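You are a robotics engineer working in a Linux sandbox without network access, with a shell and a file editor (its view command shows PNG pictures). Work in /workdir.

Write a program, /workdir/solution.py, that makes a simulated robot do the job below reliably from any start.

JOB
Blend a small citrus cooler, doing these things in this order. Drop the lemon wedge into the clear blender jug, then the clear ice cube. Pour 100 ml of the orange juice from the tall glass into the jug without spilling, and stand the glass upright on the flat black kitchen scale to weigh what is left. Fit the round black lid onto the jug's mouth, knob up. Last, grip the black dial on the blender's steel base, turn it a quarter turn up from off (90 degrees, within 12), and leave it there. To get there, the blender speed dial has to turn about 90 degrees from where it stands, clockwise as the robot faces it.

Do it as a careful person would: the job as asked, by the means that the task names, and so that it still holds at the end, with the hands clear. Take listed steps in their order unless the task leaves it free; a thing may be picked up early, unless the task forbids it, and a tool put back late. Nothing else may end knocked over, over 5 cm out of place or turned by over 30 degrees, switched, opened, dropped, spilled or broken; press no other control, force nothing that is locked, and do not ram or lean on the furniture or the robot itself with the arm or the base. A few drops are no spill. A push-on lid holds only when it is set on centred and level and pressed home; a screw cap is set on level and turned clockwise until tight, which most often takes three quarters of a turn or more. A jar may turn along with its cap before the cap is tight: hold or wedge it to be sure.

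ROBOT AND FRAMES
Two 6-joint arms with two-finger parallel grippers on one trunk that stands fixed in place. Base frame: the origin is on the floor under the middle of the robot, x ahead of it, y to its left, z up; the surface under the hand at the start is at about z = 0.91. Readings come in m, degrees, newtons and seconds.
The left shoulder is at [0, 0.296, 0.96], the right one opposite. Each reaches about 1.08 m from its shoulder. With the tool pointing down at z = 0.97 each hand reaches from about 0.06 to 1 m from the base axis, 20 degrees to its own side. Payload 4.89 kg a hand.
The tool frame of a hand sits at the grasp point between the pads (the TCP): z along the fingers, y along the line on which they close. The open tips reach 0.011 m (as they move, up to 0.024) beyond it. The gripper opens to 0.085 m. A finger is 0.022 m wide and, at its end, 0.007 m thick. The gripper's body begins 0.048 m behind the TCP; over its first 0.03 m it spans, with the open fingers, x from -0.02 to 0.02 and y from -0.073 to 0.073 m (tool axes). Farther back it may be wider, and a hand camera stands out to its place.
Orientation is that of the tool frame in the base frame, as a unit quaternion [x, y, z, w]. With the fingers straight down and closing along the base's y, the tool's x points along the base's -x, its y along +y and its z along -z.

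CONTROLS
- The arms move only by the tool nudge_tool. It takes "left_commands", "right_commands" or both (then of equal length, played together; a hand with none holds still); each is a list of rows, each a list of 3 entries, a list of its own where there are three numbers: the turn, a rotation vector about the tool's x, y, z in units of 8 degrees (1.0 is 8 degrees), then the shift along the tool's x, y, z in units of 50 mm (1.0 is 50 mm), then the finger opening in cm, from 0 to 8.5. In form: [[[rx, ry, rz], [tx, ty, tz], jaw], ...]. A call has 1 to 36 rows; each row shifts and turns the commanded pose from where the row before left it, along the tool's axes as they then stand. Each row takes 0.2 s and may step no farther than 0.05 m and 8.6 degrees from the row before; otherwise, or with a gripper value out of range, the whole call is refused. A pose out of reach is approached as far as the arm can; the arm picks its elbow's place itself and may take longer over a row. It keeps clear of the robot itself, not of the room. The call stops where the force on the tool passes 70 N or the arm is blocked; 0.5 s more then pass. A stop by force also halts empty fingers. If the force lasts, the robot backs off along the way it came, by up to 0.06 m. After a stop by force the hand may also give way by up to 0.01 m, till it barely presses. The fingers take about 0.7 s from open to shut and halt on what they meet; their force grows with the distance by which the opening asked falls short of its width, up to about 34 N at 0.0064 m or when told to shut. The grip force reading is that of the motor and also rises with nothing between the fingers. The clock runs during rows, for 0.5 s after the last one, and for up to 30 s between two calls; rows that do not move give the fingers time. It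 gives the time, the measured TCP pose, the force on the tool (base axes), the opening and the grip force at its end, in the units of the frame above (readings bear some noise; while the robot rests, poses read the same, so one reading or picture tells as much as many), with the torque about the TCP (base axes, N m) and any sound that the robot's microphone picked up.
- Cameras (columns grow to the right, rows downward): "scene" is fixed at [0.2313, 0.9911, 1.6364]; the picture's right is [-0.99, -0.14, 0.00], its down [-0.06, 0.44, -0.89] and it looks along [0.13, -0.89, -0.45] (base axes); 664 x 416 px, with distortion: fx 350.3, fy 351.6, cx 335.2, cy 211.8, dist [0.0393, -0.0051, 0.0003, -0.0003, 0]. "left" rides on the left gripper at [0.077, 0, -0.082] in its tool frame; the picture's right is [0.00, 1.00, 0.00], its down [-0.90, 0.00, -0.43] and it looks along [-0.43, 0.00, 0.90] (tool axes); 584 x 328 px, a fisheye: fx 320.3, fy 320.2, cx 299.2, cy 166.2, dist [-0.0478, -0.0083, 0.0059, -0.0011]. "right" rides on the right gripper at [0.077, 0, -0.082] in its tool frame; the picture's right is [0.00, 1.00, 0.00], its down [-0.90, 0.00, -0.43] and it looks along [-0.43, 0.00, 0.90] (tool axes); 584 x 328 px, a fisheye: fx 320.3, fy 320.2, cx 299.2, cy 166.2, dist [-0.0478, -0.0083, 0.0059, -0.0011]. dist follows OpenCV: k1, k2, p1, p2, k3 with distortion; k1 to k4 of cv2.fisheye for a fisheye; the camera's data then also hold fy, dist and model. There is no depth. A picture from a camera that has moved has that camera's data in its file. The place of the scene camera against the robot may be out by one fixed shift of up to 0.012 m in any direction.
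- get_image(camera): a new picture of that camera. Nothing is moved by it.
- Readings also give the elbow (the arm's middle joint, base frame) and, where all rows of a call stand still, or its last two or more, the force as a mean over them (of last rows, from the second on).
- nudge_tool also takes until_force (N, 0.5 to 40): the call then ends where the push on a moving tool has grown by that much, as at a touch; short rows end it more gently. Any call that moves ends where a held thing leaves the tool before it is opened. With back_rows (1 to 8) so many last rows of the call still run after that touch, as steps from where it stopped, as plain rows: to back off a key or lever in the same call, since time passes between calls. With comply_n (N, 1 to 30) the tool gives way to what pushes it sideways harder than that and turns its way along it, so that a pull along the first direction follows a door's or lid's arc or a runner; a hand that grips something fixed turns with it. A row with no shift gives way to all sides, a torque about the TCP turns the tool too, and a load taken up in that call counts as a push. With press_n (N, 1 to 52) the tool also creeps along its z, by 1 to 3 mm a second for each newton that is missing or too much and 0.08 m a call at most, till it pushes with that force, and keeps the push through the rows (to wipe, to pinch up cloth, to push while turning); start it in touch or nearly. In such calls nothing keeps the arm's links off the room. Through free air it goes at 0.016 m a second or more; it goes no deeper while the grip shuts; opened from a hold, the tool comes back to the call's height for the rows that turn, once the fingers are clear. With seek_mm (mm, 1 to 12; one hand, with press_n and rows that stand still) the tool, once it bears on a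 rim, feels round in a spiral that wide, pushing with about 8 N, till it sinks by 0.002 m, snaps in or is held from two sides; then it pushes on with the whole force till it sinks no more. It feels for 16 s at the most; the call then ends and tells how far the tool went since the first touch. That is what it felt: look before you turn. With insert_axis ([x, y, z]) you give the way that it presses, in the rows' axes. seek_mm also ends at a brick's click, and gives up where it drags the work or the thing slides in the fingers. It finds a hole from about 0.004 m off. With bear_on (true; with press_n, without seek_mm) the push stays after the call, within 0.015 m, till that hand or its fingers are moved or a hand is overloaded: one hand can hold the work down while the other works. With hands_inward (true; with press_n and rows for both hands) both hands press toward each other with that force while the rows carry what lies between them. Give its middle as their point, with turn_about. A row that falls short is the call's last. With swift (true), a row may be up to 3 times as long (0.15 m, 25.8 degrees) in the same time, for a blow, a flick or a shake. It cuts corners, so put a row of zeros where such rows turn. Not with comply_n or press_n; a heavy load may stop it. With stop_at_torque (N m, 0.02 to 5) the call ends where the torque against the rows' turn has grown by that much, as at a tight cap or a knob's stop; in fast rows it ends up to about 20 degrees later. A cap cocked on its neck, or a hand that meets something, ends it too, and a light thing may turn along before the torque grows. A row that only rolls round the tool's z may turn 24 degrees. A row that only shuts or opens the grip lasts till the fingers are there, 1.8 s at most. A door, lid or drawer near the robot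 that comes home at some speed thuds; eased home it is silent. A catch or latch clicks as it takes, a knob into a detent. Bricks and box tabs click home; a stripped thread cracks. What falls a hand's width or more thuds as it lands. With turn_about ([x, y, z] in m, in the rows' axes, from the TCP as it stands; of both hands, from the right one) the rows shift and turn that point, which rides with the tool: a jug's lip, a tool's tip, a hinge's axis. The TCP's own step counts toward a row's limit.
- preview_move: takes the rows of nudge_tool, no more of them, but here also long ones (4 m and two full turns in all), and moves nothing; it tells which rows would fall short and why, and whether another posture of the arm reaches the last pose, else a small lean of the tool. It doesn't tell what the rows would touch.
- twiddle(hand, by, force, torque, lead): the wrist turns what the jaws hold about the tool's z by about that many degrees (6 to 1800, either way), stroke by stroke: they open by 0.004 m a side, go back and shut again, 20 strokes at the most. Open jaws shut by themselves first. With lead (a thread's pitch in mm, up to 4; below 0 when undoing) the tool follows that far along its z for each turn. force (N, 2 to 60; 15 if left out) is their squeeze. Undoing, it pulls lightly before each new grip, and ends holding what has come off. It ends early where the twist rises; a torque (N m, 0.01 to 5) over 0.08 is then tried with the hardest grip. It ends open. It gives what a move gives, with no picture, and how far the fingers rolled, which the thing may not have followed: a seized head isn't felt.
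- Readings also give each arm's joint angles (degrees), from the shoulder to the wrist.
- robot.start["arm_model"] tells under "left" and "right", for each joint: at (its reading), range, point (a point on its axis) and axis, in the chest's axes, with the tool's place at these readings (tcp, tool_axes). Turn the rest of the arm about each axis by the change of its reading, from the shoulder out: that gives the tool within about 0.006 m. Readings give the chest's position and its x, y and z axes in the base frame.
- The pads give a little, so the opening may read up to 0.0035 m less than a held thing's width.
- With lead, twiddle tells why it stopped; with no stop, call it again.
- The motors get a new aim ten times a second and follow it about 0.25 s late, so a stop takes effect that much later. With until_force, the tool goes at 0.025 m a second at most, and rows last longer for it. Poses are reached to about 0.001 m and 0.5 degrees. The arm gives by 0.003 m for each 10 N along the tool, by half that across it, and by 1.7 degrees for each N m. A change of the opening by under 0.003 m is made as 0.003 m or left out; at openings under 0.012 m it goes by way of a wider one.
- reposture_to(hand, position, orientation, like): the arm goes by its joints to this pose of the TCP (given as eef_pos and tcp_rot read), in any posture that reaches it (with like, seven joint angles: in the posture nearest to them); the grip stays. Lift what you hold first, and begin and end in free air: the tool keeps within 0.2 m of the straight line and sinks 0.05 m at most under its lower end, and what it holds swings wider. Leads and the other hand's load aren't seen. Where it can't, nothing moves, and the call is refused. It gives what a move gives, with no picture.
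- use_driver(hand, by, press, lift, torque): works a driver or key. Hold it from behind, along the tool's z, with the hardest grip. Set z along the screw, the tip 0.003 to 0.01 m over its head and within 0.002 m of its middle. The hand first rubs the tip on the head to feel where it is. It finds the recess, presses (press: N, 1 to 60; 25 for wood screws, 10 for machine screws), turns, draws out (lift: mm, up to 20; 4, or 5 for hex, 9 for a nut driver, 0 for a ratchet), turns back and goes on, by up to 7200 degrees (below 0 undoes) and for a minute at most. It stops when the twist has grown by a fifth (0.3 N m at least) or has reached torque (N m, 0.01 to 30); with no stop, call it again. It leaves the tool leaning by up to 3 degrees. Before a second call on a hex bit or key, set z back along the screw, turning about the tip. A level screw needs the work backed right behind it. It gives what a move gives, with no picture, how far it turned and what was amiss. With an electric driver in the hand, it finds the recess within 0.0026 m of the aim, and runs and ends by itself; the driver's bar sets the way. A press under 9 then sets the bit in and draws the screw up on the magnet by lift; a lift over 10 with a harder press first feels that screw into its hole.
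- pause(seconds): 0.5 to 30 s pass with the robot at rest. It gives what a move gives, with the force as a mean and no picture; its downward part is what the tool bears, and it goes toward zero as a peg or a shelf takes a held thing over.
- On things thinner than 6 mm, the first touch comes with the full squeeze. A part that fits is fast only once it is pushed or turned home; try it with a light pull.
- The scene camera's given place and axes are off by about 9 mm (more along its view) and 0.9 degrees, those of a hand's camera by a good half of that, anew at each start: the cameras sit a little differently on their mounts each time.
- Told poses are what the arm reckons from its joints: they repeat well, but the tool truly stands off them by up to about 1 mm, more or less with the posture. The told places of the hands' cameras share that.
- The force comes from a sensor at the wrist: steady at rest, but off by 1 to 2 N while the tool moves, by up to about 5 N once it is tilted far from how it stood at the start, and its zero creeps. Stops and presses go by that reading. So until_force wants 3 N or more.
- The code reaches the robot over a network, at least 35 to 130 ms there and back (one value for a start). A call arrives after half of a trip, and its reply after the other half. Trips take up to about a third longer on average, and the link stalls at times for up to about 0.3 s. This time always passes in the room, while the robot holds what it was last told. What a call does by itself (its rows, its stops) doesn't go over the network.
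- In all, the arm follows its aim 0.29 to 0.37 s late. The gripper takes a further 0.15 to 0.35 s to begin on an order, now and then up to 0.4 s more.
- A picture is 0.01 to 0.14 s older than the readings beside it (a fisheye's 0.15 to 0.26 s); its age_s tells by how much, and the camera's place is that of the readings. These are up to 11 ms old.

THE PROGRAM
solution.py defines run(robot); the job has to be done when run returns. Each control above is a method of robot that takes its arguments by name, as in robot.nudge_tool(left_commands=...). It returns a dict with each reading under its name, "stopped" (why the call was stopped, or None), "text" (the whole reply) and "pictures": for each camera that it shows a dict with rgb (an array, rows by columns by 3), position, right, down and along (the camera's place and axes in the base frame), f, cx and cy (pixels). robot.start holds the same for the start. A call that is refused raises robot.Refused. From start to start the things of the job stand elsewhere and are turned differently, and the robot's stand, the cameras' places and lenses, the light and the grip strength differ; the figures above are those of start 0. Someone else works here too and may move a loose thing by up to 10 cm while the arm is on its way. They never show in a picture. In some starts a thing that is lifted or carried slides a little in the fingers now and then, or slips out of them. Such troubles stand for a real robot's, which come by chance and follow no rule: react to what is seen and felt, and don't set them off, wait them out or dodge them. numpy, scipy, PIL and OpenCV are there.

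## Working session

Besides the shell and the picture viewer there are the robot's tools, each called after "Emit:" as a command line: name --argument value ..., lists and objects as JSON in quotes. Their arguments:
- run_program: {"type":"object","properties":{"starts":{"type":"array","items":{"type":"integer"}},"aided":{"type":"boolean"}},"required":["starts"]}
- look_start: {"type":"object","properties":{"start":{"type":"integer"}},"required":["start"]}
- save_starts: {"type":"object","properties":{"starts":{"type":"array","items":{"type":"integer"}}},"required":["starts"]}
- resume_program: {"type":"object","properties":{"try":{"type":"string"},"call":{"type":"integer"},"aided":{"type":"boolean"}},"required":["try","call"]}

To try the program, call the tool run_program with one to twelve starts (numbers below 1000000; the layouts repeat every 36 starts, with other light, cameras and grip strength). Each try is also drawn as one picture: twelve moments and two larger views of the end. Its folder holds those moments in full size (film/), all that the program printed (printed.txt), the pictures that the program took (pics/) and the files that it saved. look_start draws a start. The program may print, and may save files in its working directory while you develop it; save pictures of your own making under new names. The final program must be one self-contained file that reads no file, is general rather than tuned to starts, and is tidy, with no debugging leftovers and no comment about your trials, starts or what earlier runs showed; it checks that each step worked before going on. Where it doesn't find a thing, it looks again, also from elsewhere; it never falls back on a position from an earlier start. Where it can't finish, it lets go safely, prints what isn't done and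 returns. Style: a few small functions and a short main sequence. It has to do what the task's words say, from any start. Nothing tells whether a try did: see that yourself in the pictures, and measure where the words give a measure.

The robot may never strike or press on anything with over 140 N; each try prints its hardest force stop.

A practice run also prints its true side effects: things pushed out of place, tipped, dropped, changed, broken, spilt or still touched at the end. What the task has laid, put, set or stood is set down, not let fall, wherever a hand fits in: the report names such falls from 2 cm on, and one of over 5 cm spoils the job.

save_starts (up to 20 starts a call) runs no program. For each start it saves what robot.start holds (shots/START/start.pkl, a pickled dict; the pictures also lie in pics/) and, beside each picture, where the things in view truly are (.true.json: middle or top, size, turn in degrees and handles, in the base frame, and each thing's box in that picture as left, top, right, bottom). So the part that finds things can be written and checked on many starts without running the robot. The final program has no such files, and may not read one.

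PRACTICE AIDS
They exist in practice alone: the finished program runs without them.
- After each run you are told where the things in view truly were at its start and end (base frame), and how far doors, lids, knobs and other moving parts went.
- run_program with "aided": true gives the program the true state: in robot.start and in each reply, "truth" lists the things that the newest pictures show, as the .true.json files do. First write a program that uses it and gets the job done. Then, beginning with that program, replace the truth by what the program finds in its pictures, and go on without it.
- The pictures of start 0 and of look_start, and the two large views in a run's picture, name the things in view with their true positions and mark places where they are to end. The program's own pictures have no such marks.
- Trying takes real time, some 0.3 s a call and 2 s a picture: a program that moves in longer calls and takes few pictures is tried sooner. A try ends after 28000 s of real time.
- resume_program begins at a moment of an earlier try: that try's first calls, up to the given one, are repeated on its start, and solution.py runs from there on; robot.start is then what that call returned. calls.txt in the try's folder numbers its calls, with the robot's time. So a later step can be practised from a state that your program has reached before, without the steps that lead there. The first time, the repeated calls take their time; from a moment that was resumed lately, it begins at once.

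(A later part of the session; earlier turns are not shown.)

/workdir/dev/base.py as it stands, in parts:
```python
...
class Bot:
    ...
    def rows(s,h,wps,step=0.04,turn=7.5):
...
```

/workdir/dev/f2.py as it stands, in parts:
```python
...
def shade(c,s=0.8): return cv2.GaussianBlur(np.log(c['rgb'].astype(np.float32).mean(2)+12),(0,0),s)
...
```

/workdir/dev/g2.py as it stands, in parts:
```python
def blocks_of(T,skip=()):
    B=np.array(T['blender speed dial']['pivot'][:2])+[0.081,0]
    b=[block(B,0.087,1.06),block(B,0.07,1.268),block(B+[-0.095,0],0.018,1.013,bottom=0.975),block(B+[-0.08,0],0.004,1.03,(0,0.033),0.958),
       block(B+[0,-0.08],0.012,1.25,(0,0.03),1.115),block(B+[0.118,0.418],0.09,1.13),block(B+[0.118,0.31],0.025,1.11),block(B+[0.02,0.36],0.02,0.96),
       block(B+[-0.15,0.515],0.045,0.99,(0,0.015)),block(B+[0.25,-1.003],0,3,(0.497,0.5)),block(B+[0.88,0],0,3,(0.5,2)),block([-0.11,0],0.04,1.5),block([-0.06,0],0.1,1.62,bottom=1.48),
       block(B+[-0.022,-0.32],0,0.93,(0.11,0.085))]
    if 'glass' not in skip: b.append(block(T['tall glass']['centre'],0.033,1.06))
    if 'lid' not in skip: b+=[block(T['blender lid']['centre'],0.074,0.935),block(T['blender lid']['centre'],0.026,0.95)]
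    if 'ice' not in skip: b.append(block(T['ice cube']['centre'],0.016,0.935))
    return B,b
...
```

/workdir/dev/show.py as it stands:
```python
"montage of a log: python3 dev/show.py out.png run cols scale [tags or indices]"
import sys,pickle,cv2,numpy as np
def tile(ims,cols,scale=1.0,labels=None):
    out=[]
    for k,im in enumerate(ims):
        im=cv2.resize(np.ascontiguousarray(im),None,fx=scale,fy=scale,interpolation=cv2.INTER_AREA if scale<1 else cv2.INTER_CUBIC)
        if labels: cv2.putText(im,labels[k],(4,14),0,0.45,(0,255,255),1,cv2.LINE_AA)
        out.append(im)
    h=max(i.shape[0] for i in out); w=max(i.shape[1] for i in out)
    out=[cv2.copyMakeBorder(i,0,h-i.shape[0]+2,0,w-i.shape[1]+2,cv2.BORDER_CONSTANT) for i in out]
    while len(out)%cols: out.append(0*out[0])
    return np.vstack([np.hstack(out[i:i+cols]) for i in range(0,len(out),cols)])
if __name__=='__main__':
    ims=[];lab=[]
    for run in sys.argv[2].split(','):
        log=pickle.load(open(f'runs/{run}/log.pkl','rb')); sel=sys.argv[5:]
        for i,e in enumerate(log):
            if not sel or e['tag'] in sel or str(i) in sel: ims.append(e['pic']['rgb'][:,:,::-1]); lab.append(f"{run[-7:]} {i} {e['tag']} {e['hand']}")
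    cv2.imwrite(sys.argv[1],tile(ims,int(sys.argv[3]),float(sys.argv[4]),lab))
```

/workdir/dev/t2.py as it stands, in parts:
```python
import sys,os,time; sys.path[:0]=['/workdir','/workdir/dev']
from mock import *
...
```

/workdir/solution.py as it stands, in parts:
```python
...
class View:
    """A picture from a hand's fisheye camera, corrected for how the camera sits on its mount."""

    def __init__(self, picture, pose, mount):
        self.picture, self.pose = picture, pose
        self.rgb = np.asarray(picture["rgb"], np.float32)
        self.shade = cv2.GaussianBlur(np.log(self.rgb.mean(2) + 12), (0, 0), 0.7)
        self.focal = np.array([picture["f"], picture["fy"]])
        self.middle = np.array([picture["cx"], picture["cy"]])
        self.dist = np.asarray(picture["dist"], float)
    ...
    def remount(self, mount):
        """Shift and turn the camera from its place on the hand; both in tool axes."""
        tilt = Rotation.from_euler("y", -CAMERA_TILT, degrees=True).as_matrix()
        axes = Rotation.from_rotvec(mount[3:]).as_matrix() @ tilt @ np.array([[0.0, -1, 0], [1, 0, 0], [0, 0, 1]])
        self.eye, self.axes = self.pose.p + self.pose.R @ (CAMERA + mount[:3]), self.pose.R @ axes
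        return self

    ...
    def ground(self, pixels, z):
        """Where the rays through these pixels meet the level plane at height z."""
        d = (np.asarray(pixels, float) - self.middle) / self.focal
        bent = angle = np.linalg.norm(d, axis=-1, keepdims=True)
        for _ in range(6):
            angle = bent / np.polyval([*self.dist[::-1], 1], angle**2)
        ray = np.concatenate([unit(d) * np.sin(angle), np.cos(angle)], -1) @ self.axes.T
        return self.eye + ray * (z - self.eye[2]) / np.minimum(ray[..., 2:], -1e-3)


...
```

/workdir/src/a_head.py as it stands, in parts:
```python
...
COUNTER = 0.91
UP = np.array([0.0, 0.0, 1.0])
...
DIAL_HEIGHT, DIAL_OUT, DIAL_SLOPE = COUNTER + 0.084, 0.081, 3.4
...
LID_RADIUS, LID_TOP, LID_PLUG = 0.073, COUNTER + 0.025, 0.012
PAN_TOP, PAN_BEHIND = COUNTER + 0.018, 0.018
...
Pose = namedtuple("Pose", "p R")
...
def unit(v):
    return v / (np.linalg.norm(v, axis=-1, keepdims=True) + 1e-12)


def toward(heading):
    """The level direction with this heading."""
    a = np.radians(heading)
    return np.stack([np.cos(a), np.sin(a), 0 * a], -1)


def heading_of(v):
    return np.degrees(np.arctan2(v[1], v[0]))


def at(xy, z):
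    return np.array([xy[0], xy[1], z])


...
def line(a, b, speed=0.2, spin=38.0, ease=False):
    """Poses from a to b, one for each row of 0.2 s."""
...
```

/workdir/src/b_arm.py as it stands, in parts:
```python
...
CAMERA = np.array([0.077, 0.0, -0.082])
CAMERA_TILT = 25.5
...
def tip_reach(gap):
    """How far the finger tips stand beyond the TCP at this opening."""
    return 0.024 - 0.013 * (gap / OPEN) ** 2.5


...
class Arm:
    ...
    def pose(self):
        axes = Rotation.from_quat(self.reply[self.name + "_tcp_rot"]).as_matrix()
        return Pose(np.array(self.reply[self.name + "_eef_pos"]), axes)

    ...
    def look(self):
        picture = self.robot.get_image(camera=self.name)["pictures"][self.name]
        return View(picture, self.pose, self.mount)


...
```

```bash
cd /workdir && cat > src/c_view.py <<'EOF'


# ---------------------------------------------------------------- pictures

class View:
    """A picture from a hand's fisheye camera, corrected for how the camera sits on its mount."""

    def __init__(self, picture, pose, gap, mount):
        self.pose = pose
        self.focal = np.array([picture["f"], picture["fy"]])
        self.middle = np.array([picture["cx"], picture["cy"]])
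        self.bend = [*picture["dist"][::-1], 1]
        self.rgb = cv2.GaussianBlur(np.asarray(picture["rgb"], np.float32), (0, 0), 0.7)
        self.shade = np.log(self.rgb.mean(2) + 12)
        self.warmth = (self.rgb[..., :2].mean(2) - self.rgb[..., 2]) / (self.rgb.max(2) + 20)
        self.remount(mount)
        self.free = np.pad(np.ones(np.subtract(self.shade.shape, 6), np.float32), 3)
        for solid in finger_solids(gap):
            self.free *= self.outside(pose.p + solid @ pose.R.T)

    def remount(self, mount):
        """Shift and turn the camera from its place on the hand; both in tool axes."""
        tilt = Rotation.from_euler("y", -CAMERA_TILT, degrees=True).as_matrix()
        axes = Rotation.from_rotvec(mount[3:]).as_matrix() @ tilt @ np.array([[0.0, -1, 0], [1, 0, 0], [0, 0, 1]])
        self.eye, self.axes = self.pose.p + self.pose.R @ (CAMERA + mount[:3]), self.pose.R @ axes
        return self

    def pixels(self, points):
        q = (points - self.eye) @ self.axes
        r = np.hypot(q[..., 0], q[..., 1]) + 1e-12
        angle = np.minimum(np.arctan2(r, q[..., 2]), 1.3)
        return self.middle + self.focal * q[..., :2] * (angle * np.polyval(self.bend, angle**2) / r)[..., None]

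    def ground(self, pixels, z):
        """Where the rays through these pixels meet the level plane at height z."""
        d = (np.asarray(pixels, float) - self.middle) / self.focal
        bent = angle = np.linalg.norm(d, axis=-1, keepdims=True)
        for _ in range(6):
            angle = bent / np.polyval(self.bend, angle**2)
        ray = np.concatenate([unit(d) * np.sin(angle), np.cos(angle)], -1) @ self.axes.T
        return self.eye + ray * (z - self.eye[2]) / np.minimum(ray[..., 2:], -1e-3)

    def outside(self, solid, margin=3):
        """A mask of the pixels that do not show the convex solid with these corners."""
        mask = np.ones_like(self.shade)
        ahead = solid[unit(solid - self.eye) @ self.axes[:, 2] > 0.3]
        if len(ahead) > 2:
            hull = cv2.convexHull(self.pixels(ahead).round().astype(np.int32))
            cv2.polylines(cv2.fillConvexPoly(mask, hull, 0), [hull], True, 0, 2 * margin)
        return mask

    def edges(self, outline):
        """Pixels of an outline's points and the picture's direction to the outline's outer side."""
        ends = self.pixels(outline)
        along = unit(ends[..., 1, :] - ends[..., 0, :])
        return ends[..., 0, :], along[..., ::-1] * [-1, 1]

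    def steps(self, image, outline, width):
        """How much the image rises outward across each point of the outline, and whether that is in view."""
        spots, outward = self.edges(outline)
        return sample(image, spots + width * outward) - sample(image, spots - width * outward), sample(self.free, spots)


def sample(image, spots):
    return map_coordinates(image, [spots[..., 1], spots[..., 0]], order=1)


def finger_solids(gap):
    """Corners of two convex solids for each finger, in tool axes."""
    tip, half = tip_reach(gap), gap / 2
    parts = [product((-0.012, 0.012), (half - 0.001, half + 0.008), (tip + 0.001, tip - 0.04)),
             product((-0.02, 0.02), (half - 0.022, half + 0.035), (tip - 0.045, tip - 0.06))]
    return [part * [1, side, 1] for part in map(np.array, map(list, parts)) for side in (1, -1)]


def path(points):
    """An outline through these points: each is paired with one a little farther on."""
    return np.stack([points[..., :-1, :], points[..., :-1, :] + 0.01 * np.diff(points, axis=-2)], -2) \
        + np.diff(points, axis=-2)[..., None, :] / 2


def polygon(corners, spacing):
    """The outline of a closed polygon; seen from outside, it runs anticlockwise."""
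    corners = np.array(corners, float)
    return np.concatenate([path(np.linspace(a, b, 2 + int(np.linalg.norm(b - a) / spacing)))
                           for a, b in zip(corners, np.roll(corners, -1, 0))])


def arc(radius, z, headings):
    """The outline of a level circle round the origin, at these headings."""
    return np.stack([radius * toward(headings + turn) for turn in (0, 0.2)], -2) + z * UP


def camera_mount(view):
    """How the camera sits on the hand, from the bright sides of the open finger tips."""
    strips = np.concatenate([polygon([(0.011, a, -0.0267), (0.011, b, -0.0267), (0.011, b, 0.011), (0.011, a, 0.011)],
                                     0.0012) for a, b in ((0.0448, 0.0499), (-0.0499, -0.0448))])
    strips = view.pose.p + strips @ view.pose.R.T
    shifts = np.array(list(product(np.arange(-0.015, 0.0151, 0.001), repeat=3)))
    step, _ = view.steps(np.exp(view.shade / 2), strips[::3] - (shifts @ view.pose.R.T)[:, None, None], 1.5)
    mount = np.r_[shifts[np.tanh(step / 1.8).mean(1).argmin()], 0, 0, 0]
    for reach in (4, 3, 2):
        spots, outward = view.remount(mount).edges(strips)
        offsets = np.arange(-reach, reach + 0.1, 0.25)
        profile = sample(np.exp(view.shade), spots[:, None] + offsets[:, None] * outward[:, None])
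        fall = profile[:, :-4] - profile[:, 4:]
        found = spots + offsets[fall.argmax(1) + 2, None] * outward
        good = (fall.max(1) > 2) & (fall.argmax(1) > 0) & (fall.argmax(1) < fall.shape[1] - 1)

        def misfit(m):
            return np.r_[((view.remount(m).pixels(strips[:, 0]) - found) * outward).sum(1)[good], m[3:] / 0.005]
        mount = least_squares(misfit, mount, loss="soft_l1", f_scale=0.3, x_scale=0.001).x
    return mount
EOF
cat > dev/data.py <<'EOF'
import sys,glob,pickle,os,types,numpy as np
sys.path[:0]=['/workdir/dev']
from show import tile
src=''.join(open(f).read() for f in sorted(glob.glob('/workdir/src/*.py')))
exec(compile(src,'src','exec'))
np.set_printoptions(precision=4,suppress=True,linewidth=200)
RUNS=sorted(f.split('/')[-2] for f in glob.glob('/workdir/runs/00[89]*/log.pkl'))
def pose_of(e): return Pose(np.array(e['p']),Rotation.from_quat(e['q']).as_matrix())
def load(run,fresh=False):
    log=pickle.load(open(f'/workdir/runs/{run}/log.pkl','rb')); cache=f'/workdir/dev/cache_{run}.pkl'
    if fresh or not os.path.exists(cache):
        pickle.dump({e['hand']:camera_mount(View(e['pic'],pose_of(e),e['gap'],np.zeros(6))) for e in log[:2]},open(cache,'wb'))
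    M=pickle.load(open(cache,'rb')); out=[]
    for i,e in enumerate(log):
        v=View(e['pic'],pose_of(e),e['gap'],M[e['hand']]); v.tag,v.hand,v.T,v.i,v.run,v.raw,v.gap,v.mount,v.pic=e['tag'],e['hand'],e['truth'],i,run,e['pic']['rgb'],e['gap'],M[e['hand']],e['pic']
        v.B=np.r_[np.array(log[-1]['truth']['blender speed dial']['pivot'][:2])+[0.081,0],0]; out.append(v)
    return out
def draw(v,outlines,scale=1,img=None,color=(0,255,0)):
    im=cv2.resize((v.raw[:,:,::-1] if img is None else img).astype(np.uint8),None,fx=scale,fy=scale,interpolation=cv2.INTER_CUBIC)
    for o in outlines:
        s,n=v.edges(o)
        for a,b in zip(s.reshape(-1,2),n.reshape(-1,2)): cv2.line(im,tuple(np.int32(((a+.5)*scale-.5)*16)),tuple(np.int32(((a+.5+b*2)*scale-.5)*16)),color,1,cv2.LINE_AA,4)
    return im
EOF
sed -i 's/return View(picture, self.pose, self.mount)/return View(picture, self.pose, self.gap, self.mount)/' src/b_arm.py
cat > dev/p1.py <<'EOF'
from data import *
import time
for run in RUNS:
    t=time.time(); V=load(run,True)
    for h in ('left','right'):
        ms=np.array([camera_mount(View(v.pic,v.pose,v.gap,np.zeros(6))) for v in V if v.hand==h and v.gap>0.084 and v.tag in('start','home','search','dial')])
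        ms=ms*[1000,1000,1000,57.3,57.3,57.3]
        print(run[4:],h[0],ms[0].round(1),'dev of first',(ms[0]-np.median(ms,0)).round(2),'sd',ms.std(0).round(2))
EOF
cd dev && time python3 p1.py
```

```text
start13 l [ 1.   0.3 -1.5 -0.3  0.1  0.5] dev of first [-0.04  0.09 -1.44 -0.05  0.05  0.08] sd [0.04 0.09 1.44 0.05 0.05 0.08]
start13 r [-0.7 -3.2  8.  -0.5  0.1  0.1] dev of first [-0.04 -0.01  0.03  0.04  0.04 -0.04] sd [0.04 0.01 0.03 0.04 0.04 0.04]
start19 l [-1.1  3.1 -1.8 -0.5 -0.  -0.4] dev of first [-0.01 -0.54  0.01 -0.13  0.01 -0.23] sd [0.01 0.24 0.03 0.07 0.01 0.1 ]
start19 r [-7.1  3.6  8.3 -0.2 -0.2 -0. ] dev of first [ 0.   -0.01 -0.    0.    0.   -0.01] sd [0.03 0.05 0.03 0.01 0.01 0.02]
start22 l [ 0.8 -1.5  5.8 -0.1  0.1 -0.3] dev of first [-0.01 -0.22  2.76  0.    0.   -0.14] sd [0.06 0.21 1.42 0.04 0.05 0.1 ]
start22 r [-0.5  2.6  8.1  0.1 -0.3 -0.1] dev of first [-0.21 -0.17 -0.18  0.    0.19 -0.09] sd [0.22 0.13 1.1  0.04 0.22 0.06]
start27 l [-3.9 -0.   3.4  0.2  0.1  0.3] dev of first [ 0.21  0.42  3.25  0.1  -0.21  0.19] sd [0.2  0.22 1.68 0.05 0.18 0.1 ]
start27 r [-1.3 -4.4  2.9 -0.1 -0.1  0.1] dev of first [ 0.    0.01 -0.02  0.    0.    0.05] sd [0.12 0.13 1.26 0.04 0.09 0.04]
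start361 l [ 5.6  4.3 -4.6 -0.1  0.1  0.2] dev of first [ 0.32 -0.13  0.18 -0.09 -0.27 -0.  ] sd [0.16 0.19 1.72 0.05 0.14 0.08]
start361 r [-2.6 -3.3 -6.3 -0.  -0.2  0.1] dev of first [ 0.05  0.15  0.03  0.   -0.05  0.07] sd [0.1  0.24 1.4  0.05 0.07 0.12]
start362 l [-1.7  1.3  1.4 -0.2 -0.   0. ] dev of first [-0.01  0.    0.05 -0.    0.    0.02] sd [0.07 0.05 1.25 0.02 0.05 0.01]
start362 r [ 6.5  3.9 -5.  -0.4 -0.  -0.1] dev of first [ 0.   -0.26  2.86 -0.05  0.   -0.05] sd [0.1  0.25 1.61 0.08 0.09 0.1 ]
start367 l [ 0.9 -0.5  4.8 -0.6 -0.4 -0.3] dev of first [ 0.21  0.01  3.16  0.01 -0.2   0.  ] sd [0.16 0.12 1.6  0.03 0.15 0.06]
start367 r [-4.5  1.8  3.2 -0.  -0.4  0. ] dev of first [ 0.35  0.01  3.32 -0.   -0.3   0.02] sd [0.14 0.05 1.33 0.01 0.12 0.02]
start368 l [-2.6  1.3  6.6  0.2  0.2 -0.5] dev of first [ 0.12 -0.18  0.26 -0.01 -0.12 -0.06] sd [0.13 0.25 1.35 0.03 0.12 0.15]
start368 r [ 3.1  3.   2.7  0.5  0.2 -0. ] dev of first [-0.06  0.    0.    0.    0.04  0.  ] sd [0.08 0.1  1.44 0.06 0.03 0.03]
start369 l [ 1.5 -0.3  7.8  0.1  0.2 -0.3] dev of first [-0.1   0.17  0.    0.06  0.06  0.05] sd [0.05 0.19 0.05 0.05 0.04 0.08]
start369 r [ 4.3  3.3 -3.4  0.1 -0.1 -0.2] dev of first [ 0.06  0.04 -0.03 -0.05 -0.07  0.04] sd [0.14 0.29 1.5  0.06 0.09 0.13]
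start371 l [ 0.5  2.6  1.4 -0.4 -0.3 -0.1] dev of first [-0.01  0.12  0.    0.02 -0.01  0.04] sd [0.06 0.09 0.05 0.03 0.05 0.04]
start371 r [ 0.9  1.4  1.7 -0.  -0.1 -0.4] dev of first [-0.04  0.01 -0.07  0.    0.03  0.01] sd [0.07 0.12 0.04 0.01 0.05 0.06]
start373 l [ 3.3  2.3  7.5  0.3 -0.2 -0.1] dev of first [0. 0. 0. 0. 0. 0.] sd [0. 0. 0. 0. 0. 0.]
start373 r [ 4.   0.  -3.1 -0.3  0.1 -0. ] dev of first [0. 0. 0. 0. 0. 0.] sd [0. 0. 0. 0. 0. 0.]
start376 l [ -0.2   2.5 -14.   -0.3  -0.1  -0.1] dev of first [ 0.07  0.    0.05  0.   -0.06  0.  ] sd [0.12 0.13 0.08 0.05 0.09 0.06]
start376 r [ 2.4 -4.6 -7.8  0.4  0.1  0.7] dev of first [ 0.46  0.32  3.48  0.04 -0.33  0.21] sd [0.21 0.21 1.73 0.07 0.15 0.1 ]
start378 l [-4.5 -0.2 -0.2  0.2  0.  -0.1] dev of first [ 0.12 -0.02  0.14  0.   -0.12 -0.02] sd [0.16 0.08 1.34 0.01 0.14 0.04]
start378 r [ 3.7 -3.7  4.3 -0.2  0.5  0. ] dev of first [-0.12 -0.1   0.   -0.11  0.11  0.  ] sd [0.12 0.13 1.42 0.06 0.08 0.05]
start384 l [-0.  -0.3  0.7  0.1  0.  -0.3] dev of first [ 0.24 -0.39  0.25 -0.1  -0.23 -0.14] sd [0.11 0.16 0.11 0.05 0.1  0.07]
start384 r [-0.7  2.2 -0.6 -0.2  0.3  0. ] dev of first [ 0.07  0.    0.04 -0.02 -0.   -0.  ] sd [2.15 1.52 2.18 0.16 0.16 0.02]
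start390 l [ 7.8 -0.3 -2.5  0.2  0.2  0. ] dev of first [ 0.09 -0.05  3.14  0.   -0.07  0.  ] sd [0.09 0.08 1.28 0.03 0.08 0.02]
start390 r [ 3.3  3.9 -3.8  0.3 -0.   0.4] dev of first [-0.09  0.    0.    0.    0.03  0.  ] sd [0.09 0.52 0.42 0.18 0.08 0.36]
start391 l [ 3.5 -3.6 -4.7 -0.2 -0.  -0.5] dev of first [-0.01 -0.09  0.1  -0.   -0.02 -0.05] sd [0.05 0.21 1.29 0.04 0.04 0.09]
start391 r [  1.4  -0.5 -12.6   0.1   0.   -0.3] dev of first [ 0.02  0.    0.07  0.   -0.02  0.  ] sd [0.1  0.2  0.11 0.04 0.09 0.09]
real	1m17.606s
user	1m8.995s
sys	0m8.084s
```

```bash
cd /workdir/dev && cat > p2.py <<'EOF'
from data import *
ims=[];lab=[]
strips = np.concatenate([polygon([(0.011, a, -0.0267), (0.011, b, -0.0267), (0.011, b, 0.011), (0.011, a, 0.011)],0.0012) for a, b in ((0.0448, 0.0499), (-0.0499, -0.0448))])
for run,h in (('008_start27','left'),('009_start367','right')):
    V=load(run)
    for v in [v for v in V if v.hand==h and v.gap>0.084 and v.tag in('start','home','search')][:4]:
        m=camera_mount(View(v.pic,v.pose,v.gap,np.zeros(6))); v.remount(m)
        im=draw(v,[v.pose.p+strips@v.pose.R.T],4); c=(v.pixels(v.pose.p+v.pose.R@[0.011,0.047,-0.008])*4).astype(int)
        ims.append(im[c[1]-220:c[1]+220,c[0]-170:c[0]+170]); lab.append(str((m[:3]*1000).round(1)))
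cv2.imwrite('v.png',tile(ims,4,1,lab))
EOF
python3 p2.py
```

```text
(no output)
```

View /workdir/dev/v.png

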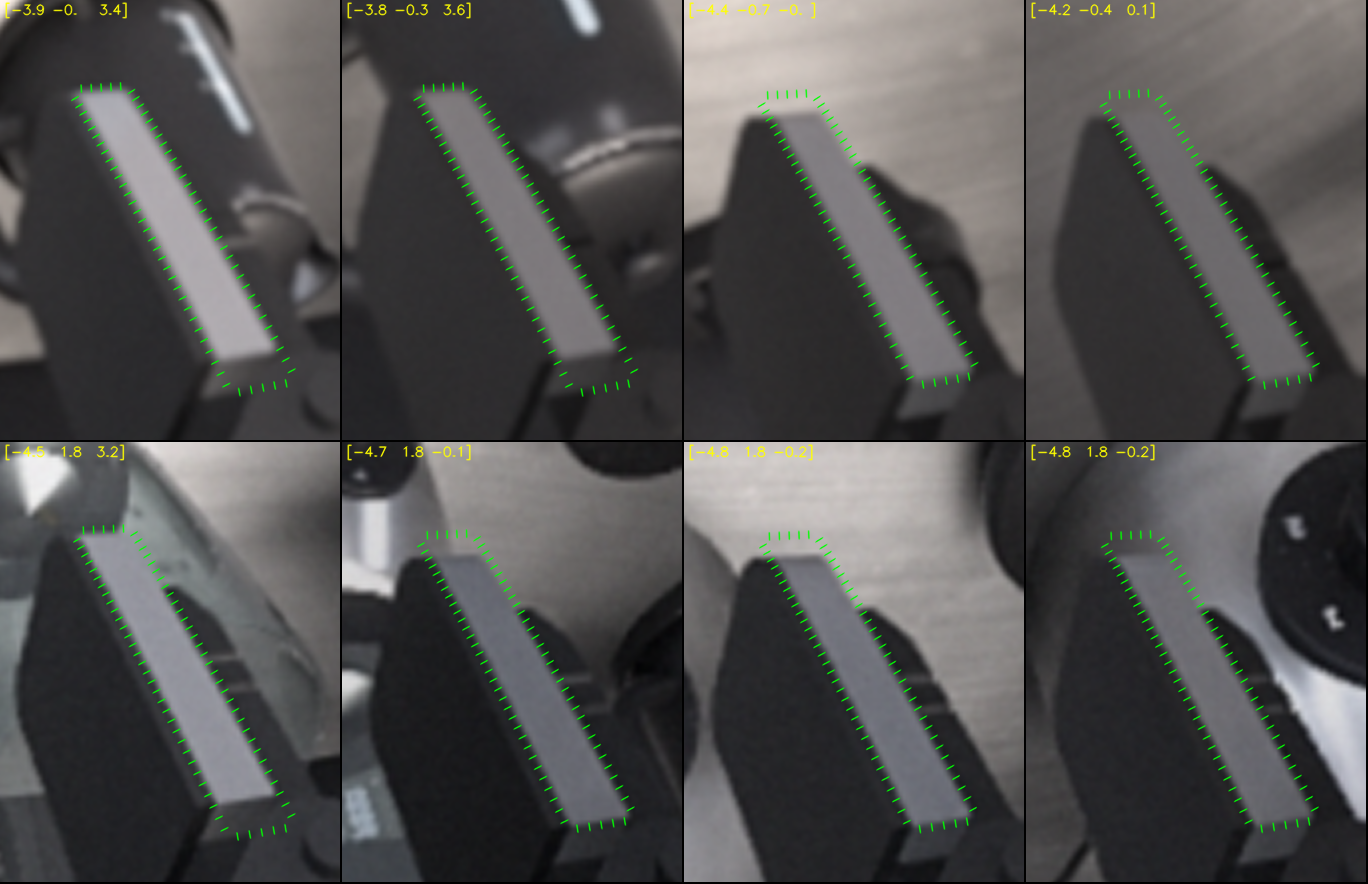

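```bash
cd /workdir/dev && sed -i 's/(0.011, a, -0.0267), (0.011, b, -0.0267), (0.011, b, 0.011), (0.011, a, 0.011)/(0.011, a, -0.025), (0.011, b, -0.025), (0.011, b, 0.0094), (0.011, a, 0.0094)/' ../src/c_view.py && cat > p3.py <<'EOF'
from data import *
for run in RUNS: load(run,True)
def rect(v,O,u,w,us,ws,px=4000):
    U,W=np.meshgrid(np.arange(us[0],us[1],1/px),np.arange(ws[1],ws[0],-1/px)); uv=v.pixels(O+U[...,None]*u+W[...,None]*w).astype(np.float32)
    im=cv2.remap(v.raw[:,:,::-1].copy(),uv[...,0],uv[...,1],cv2.INTER_CUBIC); im=(255*(im/255.)**0.7).astype(np.uint8)
    for a in np.arange(np.ceil(us[0]*100),us[1]*100):
        x=int((a/100-us[0])*px); im[::6,x]=(0,255,0) if a%5==0 else (255,128,0)
        if a%2==0: cv2.putText(im,'%d'%a,(x-8,im.shape[0]-4),0,0.4,(0,255,255))
    for a in np.arange(np.ceil(ws[0]*100),ws[1]*100):
        y=min(int((ws[1]-a/100)*px),len(im)-1); im[y,::6]=(0,255,0) if a%5==0 else (255,128,0); cv2.putText(im,'%d'%a,(0,y+4),0,0.4,(0,255,255))
    return im
V=load('008_start27'); ims=[]
def side(v,O,us,ws): d=unit(at(O-v.eye,0)); return rect(v,at(O,0),np.cross(d,UP),UP,us,ws)
ims.append(side(V[32],V[0].B,(-0.09,0.09),(1.16,1.31)))
ims.append(side(V[33],V[0].B,(-0.1,0.1),(0.87,1.11)))
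ims.append(side(V[24],np.array(V[24].T['tall glass']['centre']),(-0.05,0.05),(0.88,1.09)))
cv2.imwrite('v.png',tile(ims,3))
ims=[rect(V[33],V[0].B+[-0.081,0,0.994],np.array([0,-1,0]),np.array([0.06,0,1]),(-0.045,0.045),(-0.045,0.045),6000),
 rect(V[0],V[0].B+[-0.022,-0.32,0.928],np.array([0,-1,0]),np.array([1,0,0]),(-0.1,0.1),(-0.125,0.125),3000),
 rect(V[27],at(V[27].T['blender lid']['centre'],0.928),np.array([0,-1,0]),np.array([1,0,0]),(-0.09,0.09),(-0.09,0.09),3500)]
cv2.imwrite('v2.png',tile(ims,3))
print(V[32].eye,V[33].eye,V[24].eye,V[0].eye,V[27].eye,V[0].B)
EOF
python3 p3.py
```

```text
[ 0.3561 -0.0393  1.296 ] [0.3475 0.0748 1.0803] [ 0.2889 -0.081   1.0568] [ 0.3078 -0.2866  1.3078] [0.3495 0.3492 1.1341] [0.6  0.07 0.  ]
```

View /workdir/dev/v.png

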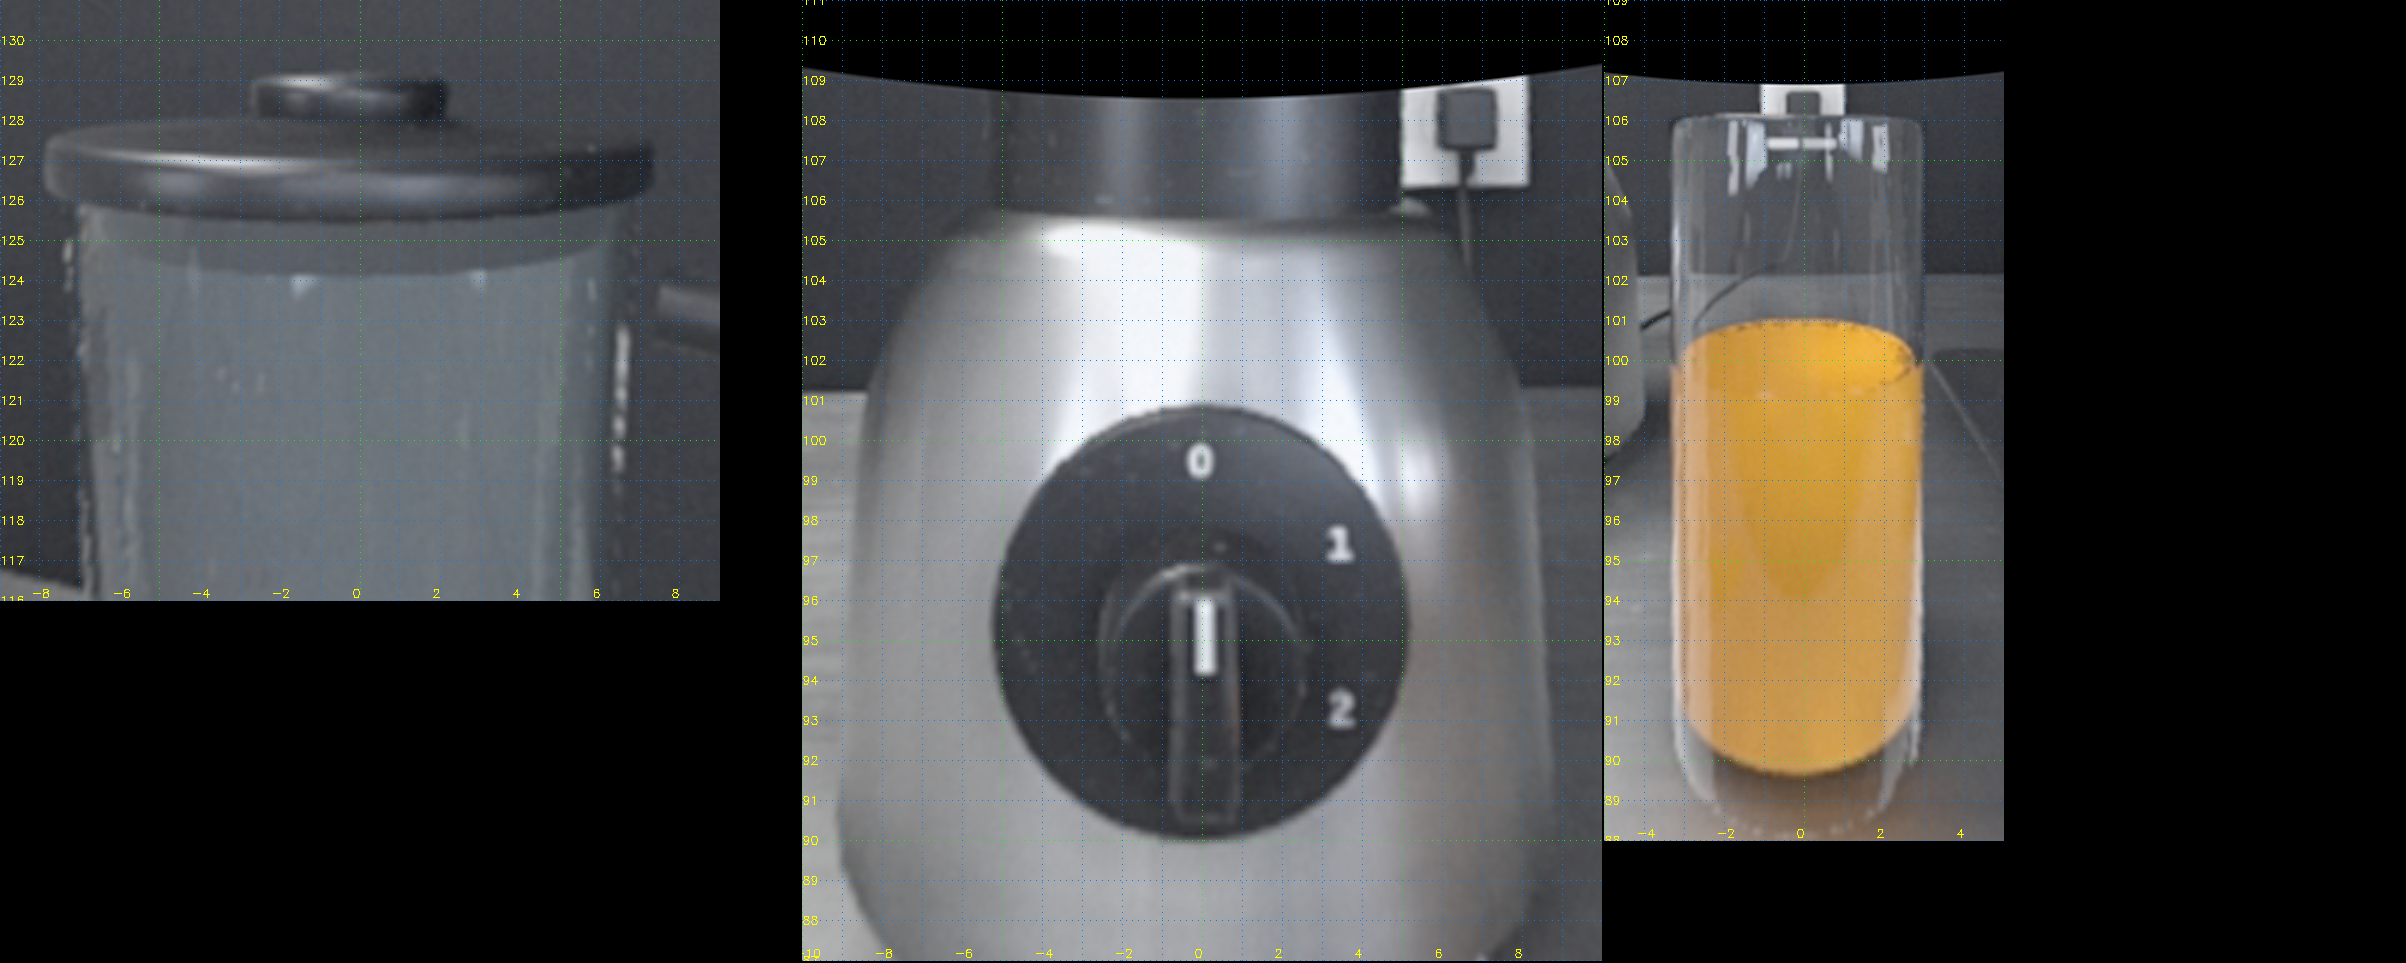

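View /workdir/dev/v2.png

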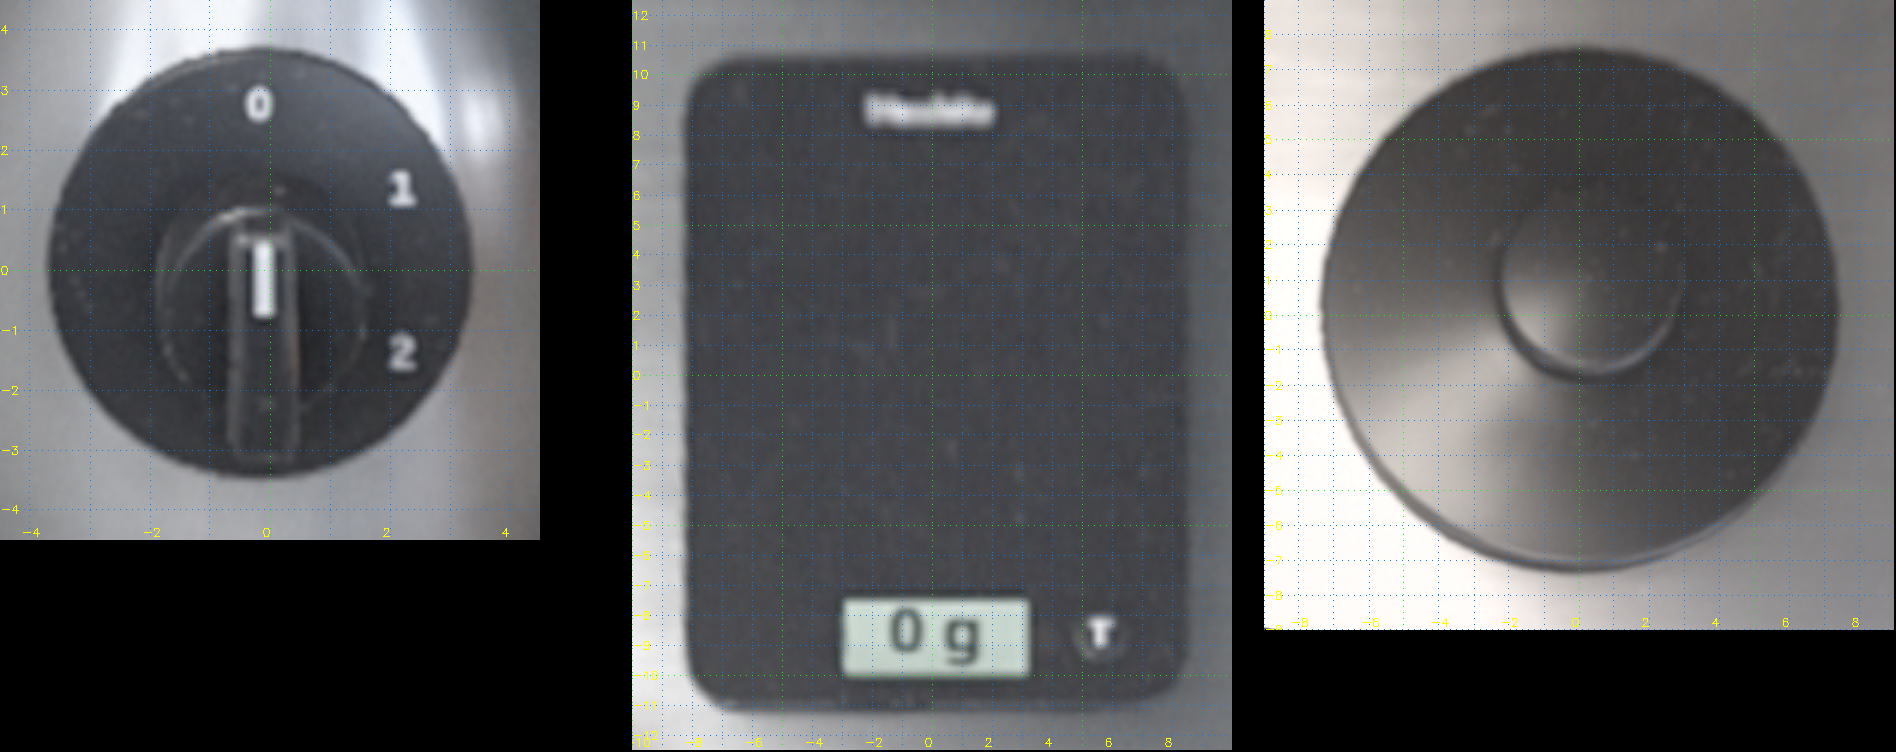

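```bash
cd /workdir/dev && cat > ../src/d_find.py <<'EOF'


# ---------------------------------------------------------------- finding things

def agreement(views, image, outline, contrast):
    """A score from -1 to 1 for each row of parameters: does the image step up outward across its outline?"""
    def score(rows, blur):
        total, seen = 0.0, 0.0
        for view in views:
            points = outline(view, rows)
            away = np.linalg.norm(points[:, :1, 0] - view.eye, axis=-1, keepdims=True)
            step, free = view.steps(getattr(view, image), points, np.maximum(1.0, 0.8 * blur * view.focal[0] / away))
            total, seen = total + (np.tanh(step / contrast) * free).mean(1), seen + free.mean(1)
        return total / np.maximum(seen + 0.05, 0.45 * len(views) ** 0.5)
    return score


def grid(*ranges):
    """All rows of parameters within these (low, high, step) ranges."""
    return np.stack(np.meshgrid(*[np.arange(a, b + 1e-9, step) for a, b, step in ranges]), -1).reshape(-1, len(ranges))


def best_fit(score, rows, steps):
    """The row of parameters that scores best, refined by ever finer steps, and its score."""
    values = np.concatenate([score(part, steps[0]) for part in np.array_split(rows, 1 + len(rows) // 2000)])
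    moves, fits = grid(*[(-1, 1, 1)] * len(steps)), []
    for _ in range(3):
        row, step = rows[values.argmax()], np.array(steps, float)
        values[np.linalg.norm(rows[:, :2] - row[:2], axis=1) < 2.5 * steps[0]] = -9
        while step[0] > 0.00015:
            for _ in range(4):
                row = row + step * moves[(score(row + step * moves, step[0]) - 1e-6 * np.abs(moves).sum(1)).argmax()]
            step /= 2
        fits.append((score(row[None], 0)[0], row))
    return max(fits, key=lambda fit: fit[0])[::-1]


def placed(outline, rows):
    """The outline moved to each row's x and y, and turned by its third entry if it has one."""
    turns = Rotation.from_euler("z", rows[:, 2] if rows.shape[1] > 2 else 0 * rows[:, 0], degrees=True).as_matrix()
    return outline @ turns.transpose(0, 2, 1)[:, None] + (rows[:, :2] @ np.eye(2, 3))[:, None, None]


def drum_outline(view, places, foot, top, counts):
    """The outline of an upright drum at each place; its foot and top are (radius, height)."""
    to_eye = view.eye[:2] - places
    facing = heading_of(to_eye.T)[:, None]
    half = np.degrees(np.arccos(np.minimum(top[0] / np.linalg.norm(to_eye, axis=1), 1)))[:, None]
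    near, side, far = ((np.arange(count) + 0.5) / max(count, 1) for count in counts)
    headings = np.hstack([half * (2 * near - 1), half + 0 * side, half + (360 - 2 * half) * far, 0 * side - half])
    share = np.r_[0 * near, side, 1 + 0 * far, side]
    onward = np.repeat([[0.2, 0], [0, 0.01], [0.2, 0], [0, -0.01]], np.array(counts)[[0, 1, 2, 1]], axis=0)
    points = []
    for turn, rise in (0 * onward.T, onward.T):
        radius, z = ((a + (b - a) * (share + rise))[..., None] for a, b in zip(foot, top))
        points.append(radius * toward(facing + headings + turn) + z * UP)
    return np.stack(points, -2) + (places @ np.eye(2, 3))[:, None, None]


def plate_outline():
    """The black plate round the dial, from the blender's axis."""
    axes = Rotation.from_euler("y", DIAL_SLOPE - 90, degrees=True).as_matrix()
    return arc(0.0352, 0, np.arange(0, 360, 10)) @ axes.T + [-DIAL_OUT, 0, DIAL_HEIGHT]


def fit_blender(views, rows):
    """Where the blender's axis stands, from the dial's plate and the black collar on the steel."""
    def outline(view, rows):
        return np.concatenate([placed(plate_outline(), rows),
                               drum_outline(view, rows, (0.052, COUNTER + 0.15), (0.052, COUNTER + 0.17), (14, 0, 0))], 1)
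    return best_fit(agreement(views, "shade", outline, 0.5), rows, (0.006, 0.006))


def fit_lid(views, rows, base=COUNTER):
    def outline(view, rows):
        return drum_outline(view, rows, (LID_RADIUS, base + 0.013), (LID_RADIUS, base + 0.021), (20, 0, 24))
    return best_fit(agreement(views, "shade", outline, 0.2), rows, (0.006, 0.006))


def fit_scale(views, rows):
    """The scale's middle and turn, from its dark slab and its bright display."""
    slab = polygon([(x * 0.109 - x * y * y * 0, y * 0.084, PAN_TOP - 0.003) for x, y in ((1, 1), (-1, 1), (-1, -1), (1, -1))], 0.022)
    display = polygon([(x * 0.0133 - 0.086, y * 0.031, PAN_TOP) for x, y in ((1, 1), (1, -1), (-1, -1), (-1, 1))], 0.007)
    outline = np.concatenate([slab, display])
    return best_fit(agreement(views, "shade", lambda view, rows: placed(outline, rows), 0.3), rows, (0.008, 0.008, 6))


def fit_juice(views, rows):
    """Where the glass stands and how high its juice is, from the orange column."""
    def outline(view, rows):
        return drum_outline(view, rows[:, :2], (0.027, COUNTER + 0.012), (0.0295, rows[:, 2:]), (10, 12, 14))
    return best_fit(agreement(views, "warmth", outline, -0.2), rows, (0.008, 0.008, 0.008))
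EOF
cat > p4.py <<'EOF'
from data import *
import time
def truth_xy(v,n): return np.array(v.T[n]['centre'][:2])
res={}
for run in RUNS:
    V=load(run); B=V[0].B[:2]; e=V[-1]; out=run[4:]+' '
    for name,sel in (('start',V[:2]),('s+home',V[:4])):
        t=time.time()
        b,sb=fit_blender(sel,grid((0.42,0.8,0.006),(-0.2,0.35,0.006)))
        l,sl=fit_lid(sel,grid((0.28,0.75,0.006),(-0.35,0.6,0.006)))
        s,ss=fit_scale(sel,grid((0.4,0.75,0.008),(-0.5,0.1,0.008),(-12,12,12)))
        g,sg=fit_juice(sel,grid((0.28,0.75,0.008),(-0.4,0.4,0.008),(0.99,1.03,0.02)))
        f=lambda a,b,sc:'%5.1f %5.1f (%.2f) '%(*((a[:2]-b)*1000),sc)
        out+='| B'+f(b,B,sb)+'L'+f(l,truth_xy(V[1],'blender lid'),sl)+'S'+f(s,B+[-0.022,-0.32],ss)+'G'+f(g,truth_xy(V[1],'tall glass'),sg)+'%.3f'%g[2]
    print(out,round(time.time()-t,1))
EOF
time python3 p4.py
```

```text
start13 | B  5.4  -1.8 (0.49) L  4.1  -0.8 (0.89) S  4.0  -1.2 (0.66) G  1.0   0.0 (0.61) 1.004| B  3.9  -2.7 (0.49) L  2.1  -0.4 (0.81) S  3.0  -1.7 (0.69) G  0.8  -1.5 (0.63) 1.003 3.2
start19 | B  2.1  -1.9 (0.50) L -2.1  -4.6 (0.85) S -0.7   0.5 (0.69) G -3.0  -0.2 (0.62) 1.009| B  1.5  -1.9 (0.51) L -1.7  -1.1 (0.87) S -0.2   0.0 (0.71) G -4.5  -1.0 (0.62) 1.006 3.1
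start22 | B -0.2  -0.8 (0.44) L -3.1   1.5 (0.76) S -0.2   1.8 (0.69) G -0.5  -0.2 (0.56) 1.003| B -0.9  -1.4 (0.47) L -2.4   0.8 (0.80) S  0.3   1.5 (0.65) G -2.7   0.0 (0.57) 1.005 3.1
start27 | B  2.4  -1.3 (0.47) L  1.1   0.9 (0.77) S  0.3  -1.0 (0.67) G -0.5   0.8 (0.53) 0.998| B  1.9  -1.7 (0.51) L -0.6  -0.1 (0.85) S  0.8  -0.7 (0.61) G -1.2  -0.2 (0.59) 1.001 3.1
start361 | B  0.8  -1.9 (0.45) L  0.3  -0.7 (0.87) S  1.0  -0.5 (0.63) G  4.8  -4.2 (0.66) 0.990| B  0.8  -1.7 (0.49) L -0.5  -0.9 (0.88) S  1.0  -0.7 (0.59) G  2.0  -1.5 (0.64) 1.000 2.9
start362 | B  2.4  -1.9 (0.48) L -1.7  -0.6 (0.74) S  2.3  -1.2 (0.74) G  0.5  -0.2 (0.63) 1.004| B  2.6  -1.7 (0.51) L -0.9  -0.6 (0.78) S  2.8  -1.0 (0.70) G -0.2  -0.5 (0.67) 1.005 3.0
start367 | B  2.6  -2.4 (0.49) L  0.3  -3.1 (0.97) S  0.5  -3.5 (0.72) G  2.0  -3.5 (0.65) 0.998| B  2.8  -2.2 (0.50) L  0.3  -1.9 (0.97) S  0.3  -3.2 (0.67) G  0.0  -4.2 (0.61) 1.001 3.1
start368 | B  5.4  -0.2 (0.43) L  1.4  -2.0 (0.88) S  1.3   0.3 (0.72) G -0.7   1.5 (0.57) 1.002| B  4.8   0.4 (0.45) L  1.4  -0.1 (0.90) S  1.5   0.5 (0.72) G -0.7   1.3 (0.60) 1.003 3.0
start369 | B  3.0  -1.0 (0.48) L  0.3  -0.5 (0.92) S -0.2  -0.2 (0.68) G -2.7  -2.2 (0.52) 0.997| B  2.3  -1.4 (0.47) L -2.0  -1.6 (0.87) S  0.0   0.0 (0.66) G -2.2  -1.5 (0.58) 1.003 3.0
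start371 | B  3.0  -1.6 (0.52) L -0.5  -4.1 (0.83) S -0.7  -0.2 (0.72) G -1.2  -1.2 (0.60) 1.003| B  1.9  -1.2 (0.51) L -1.2  -2.2 (0.84) S -0.2  -0.5 (0.75) G -2.2  -1.7 (0.62) 1.004 2.9
start373 | B  3.5   0.3 (0.48) L -0.9   0.1 (0.91) S  1.0  -1.5 (0.63) G -0.7   1.8 (0.60) 1.009| B  3.5   0.3 (0.48) L -0.9   0.1 (0.91) S  1.0  -1.5 (0.63) G -0.7   1.8 (0.60) 1.009 1.4
start376 | B  3.4   0.0 (0.48) L -1.3  -0.5 (0.92) S  2.0   0.8 (0.74) G  1.5  -0.7 (0.61) 1.004| B  3.4   0.4 (0.52) L -1.3   0.1 (0.94) S  2.0   0.5 (0.74) G  0.3  -0.5 (0.63) 1.005 3.0
start378 | B  4.5   0.1 (0.45) L  0.5   1.2 (0.95) S  2.8   0.0 (0.71) G  2.3  -1.7 (0.55) 1.002| B  5.4   0.1 (0.48) L  0.5   1.0 (0.95) S  3.0  -0.5 (0.69) G  1.0  -1.5 (0.58) 1.005 2.9
start384 | B  5.4  -1.9 (0.35) L -0.4  -1.7 (0.63) S  1.3  -0.7 (0.72) G -0.2  -0.7 (0.43) 1.003| B  4.4  -1.4 (0.42) L -0.1  -0.7 (0.82) S  1.8  -0.7 (0.66) G -0.2  -1.2 (0.51) 1.004 2.8
start390 | B  3.8  -0.9 (0.46) L  0.5  -0.7 (0.95) S  2.0  -3.2 (0.71) G  1.5  -2.0 (0.58) 1.001| B  4.1  -0.9 (0.46) L  1.1  -0.4 (0.96) S  2.5  -3.0 (0.71) G  0.8  -2.2 (0.64) 1.001 2.8
start391 | B  2.9  -4.1 (0.54) L  1.3  -3.6 (0.97) S  1.3  -4.7 (0.76) G -0.5  -4.2 (0.60) 1.003| B  2.9  -3.9 (0.55) L  1.1  -3.1 (0.98) S  1.0  -3.7 (0.72) G -1.5  -3.7 (0.67) 1.005 2.8
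real	1m16.576s
user	1m15.883s
sys	0m0.860s
```

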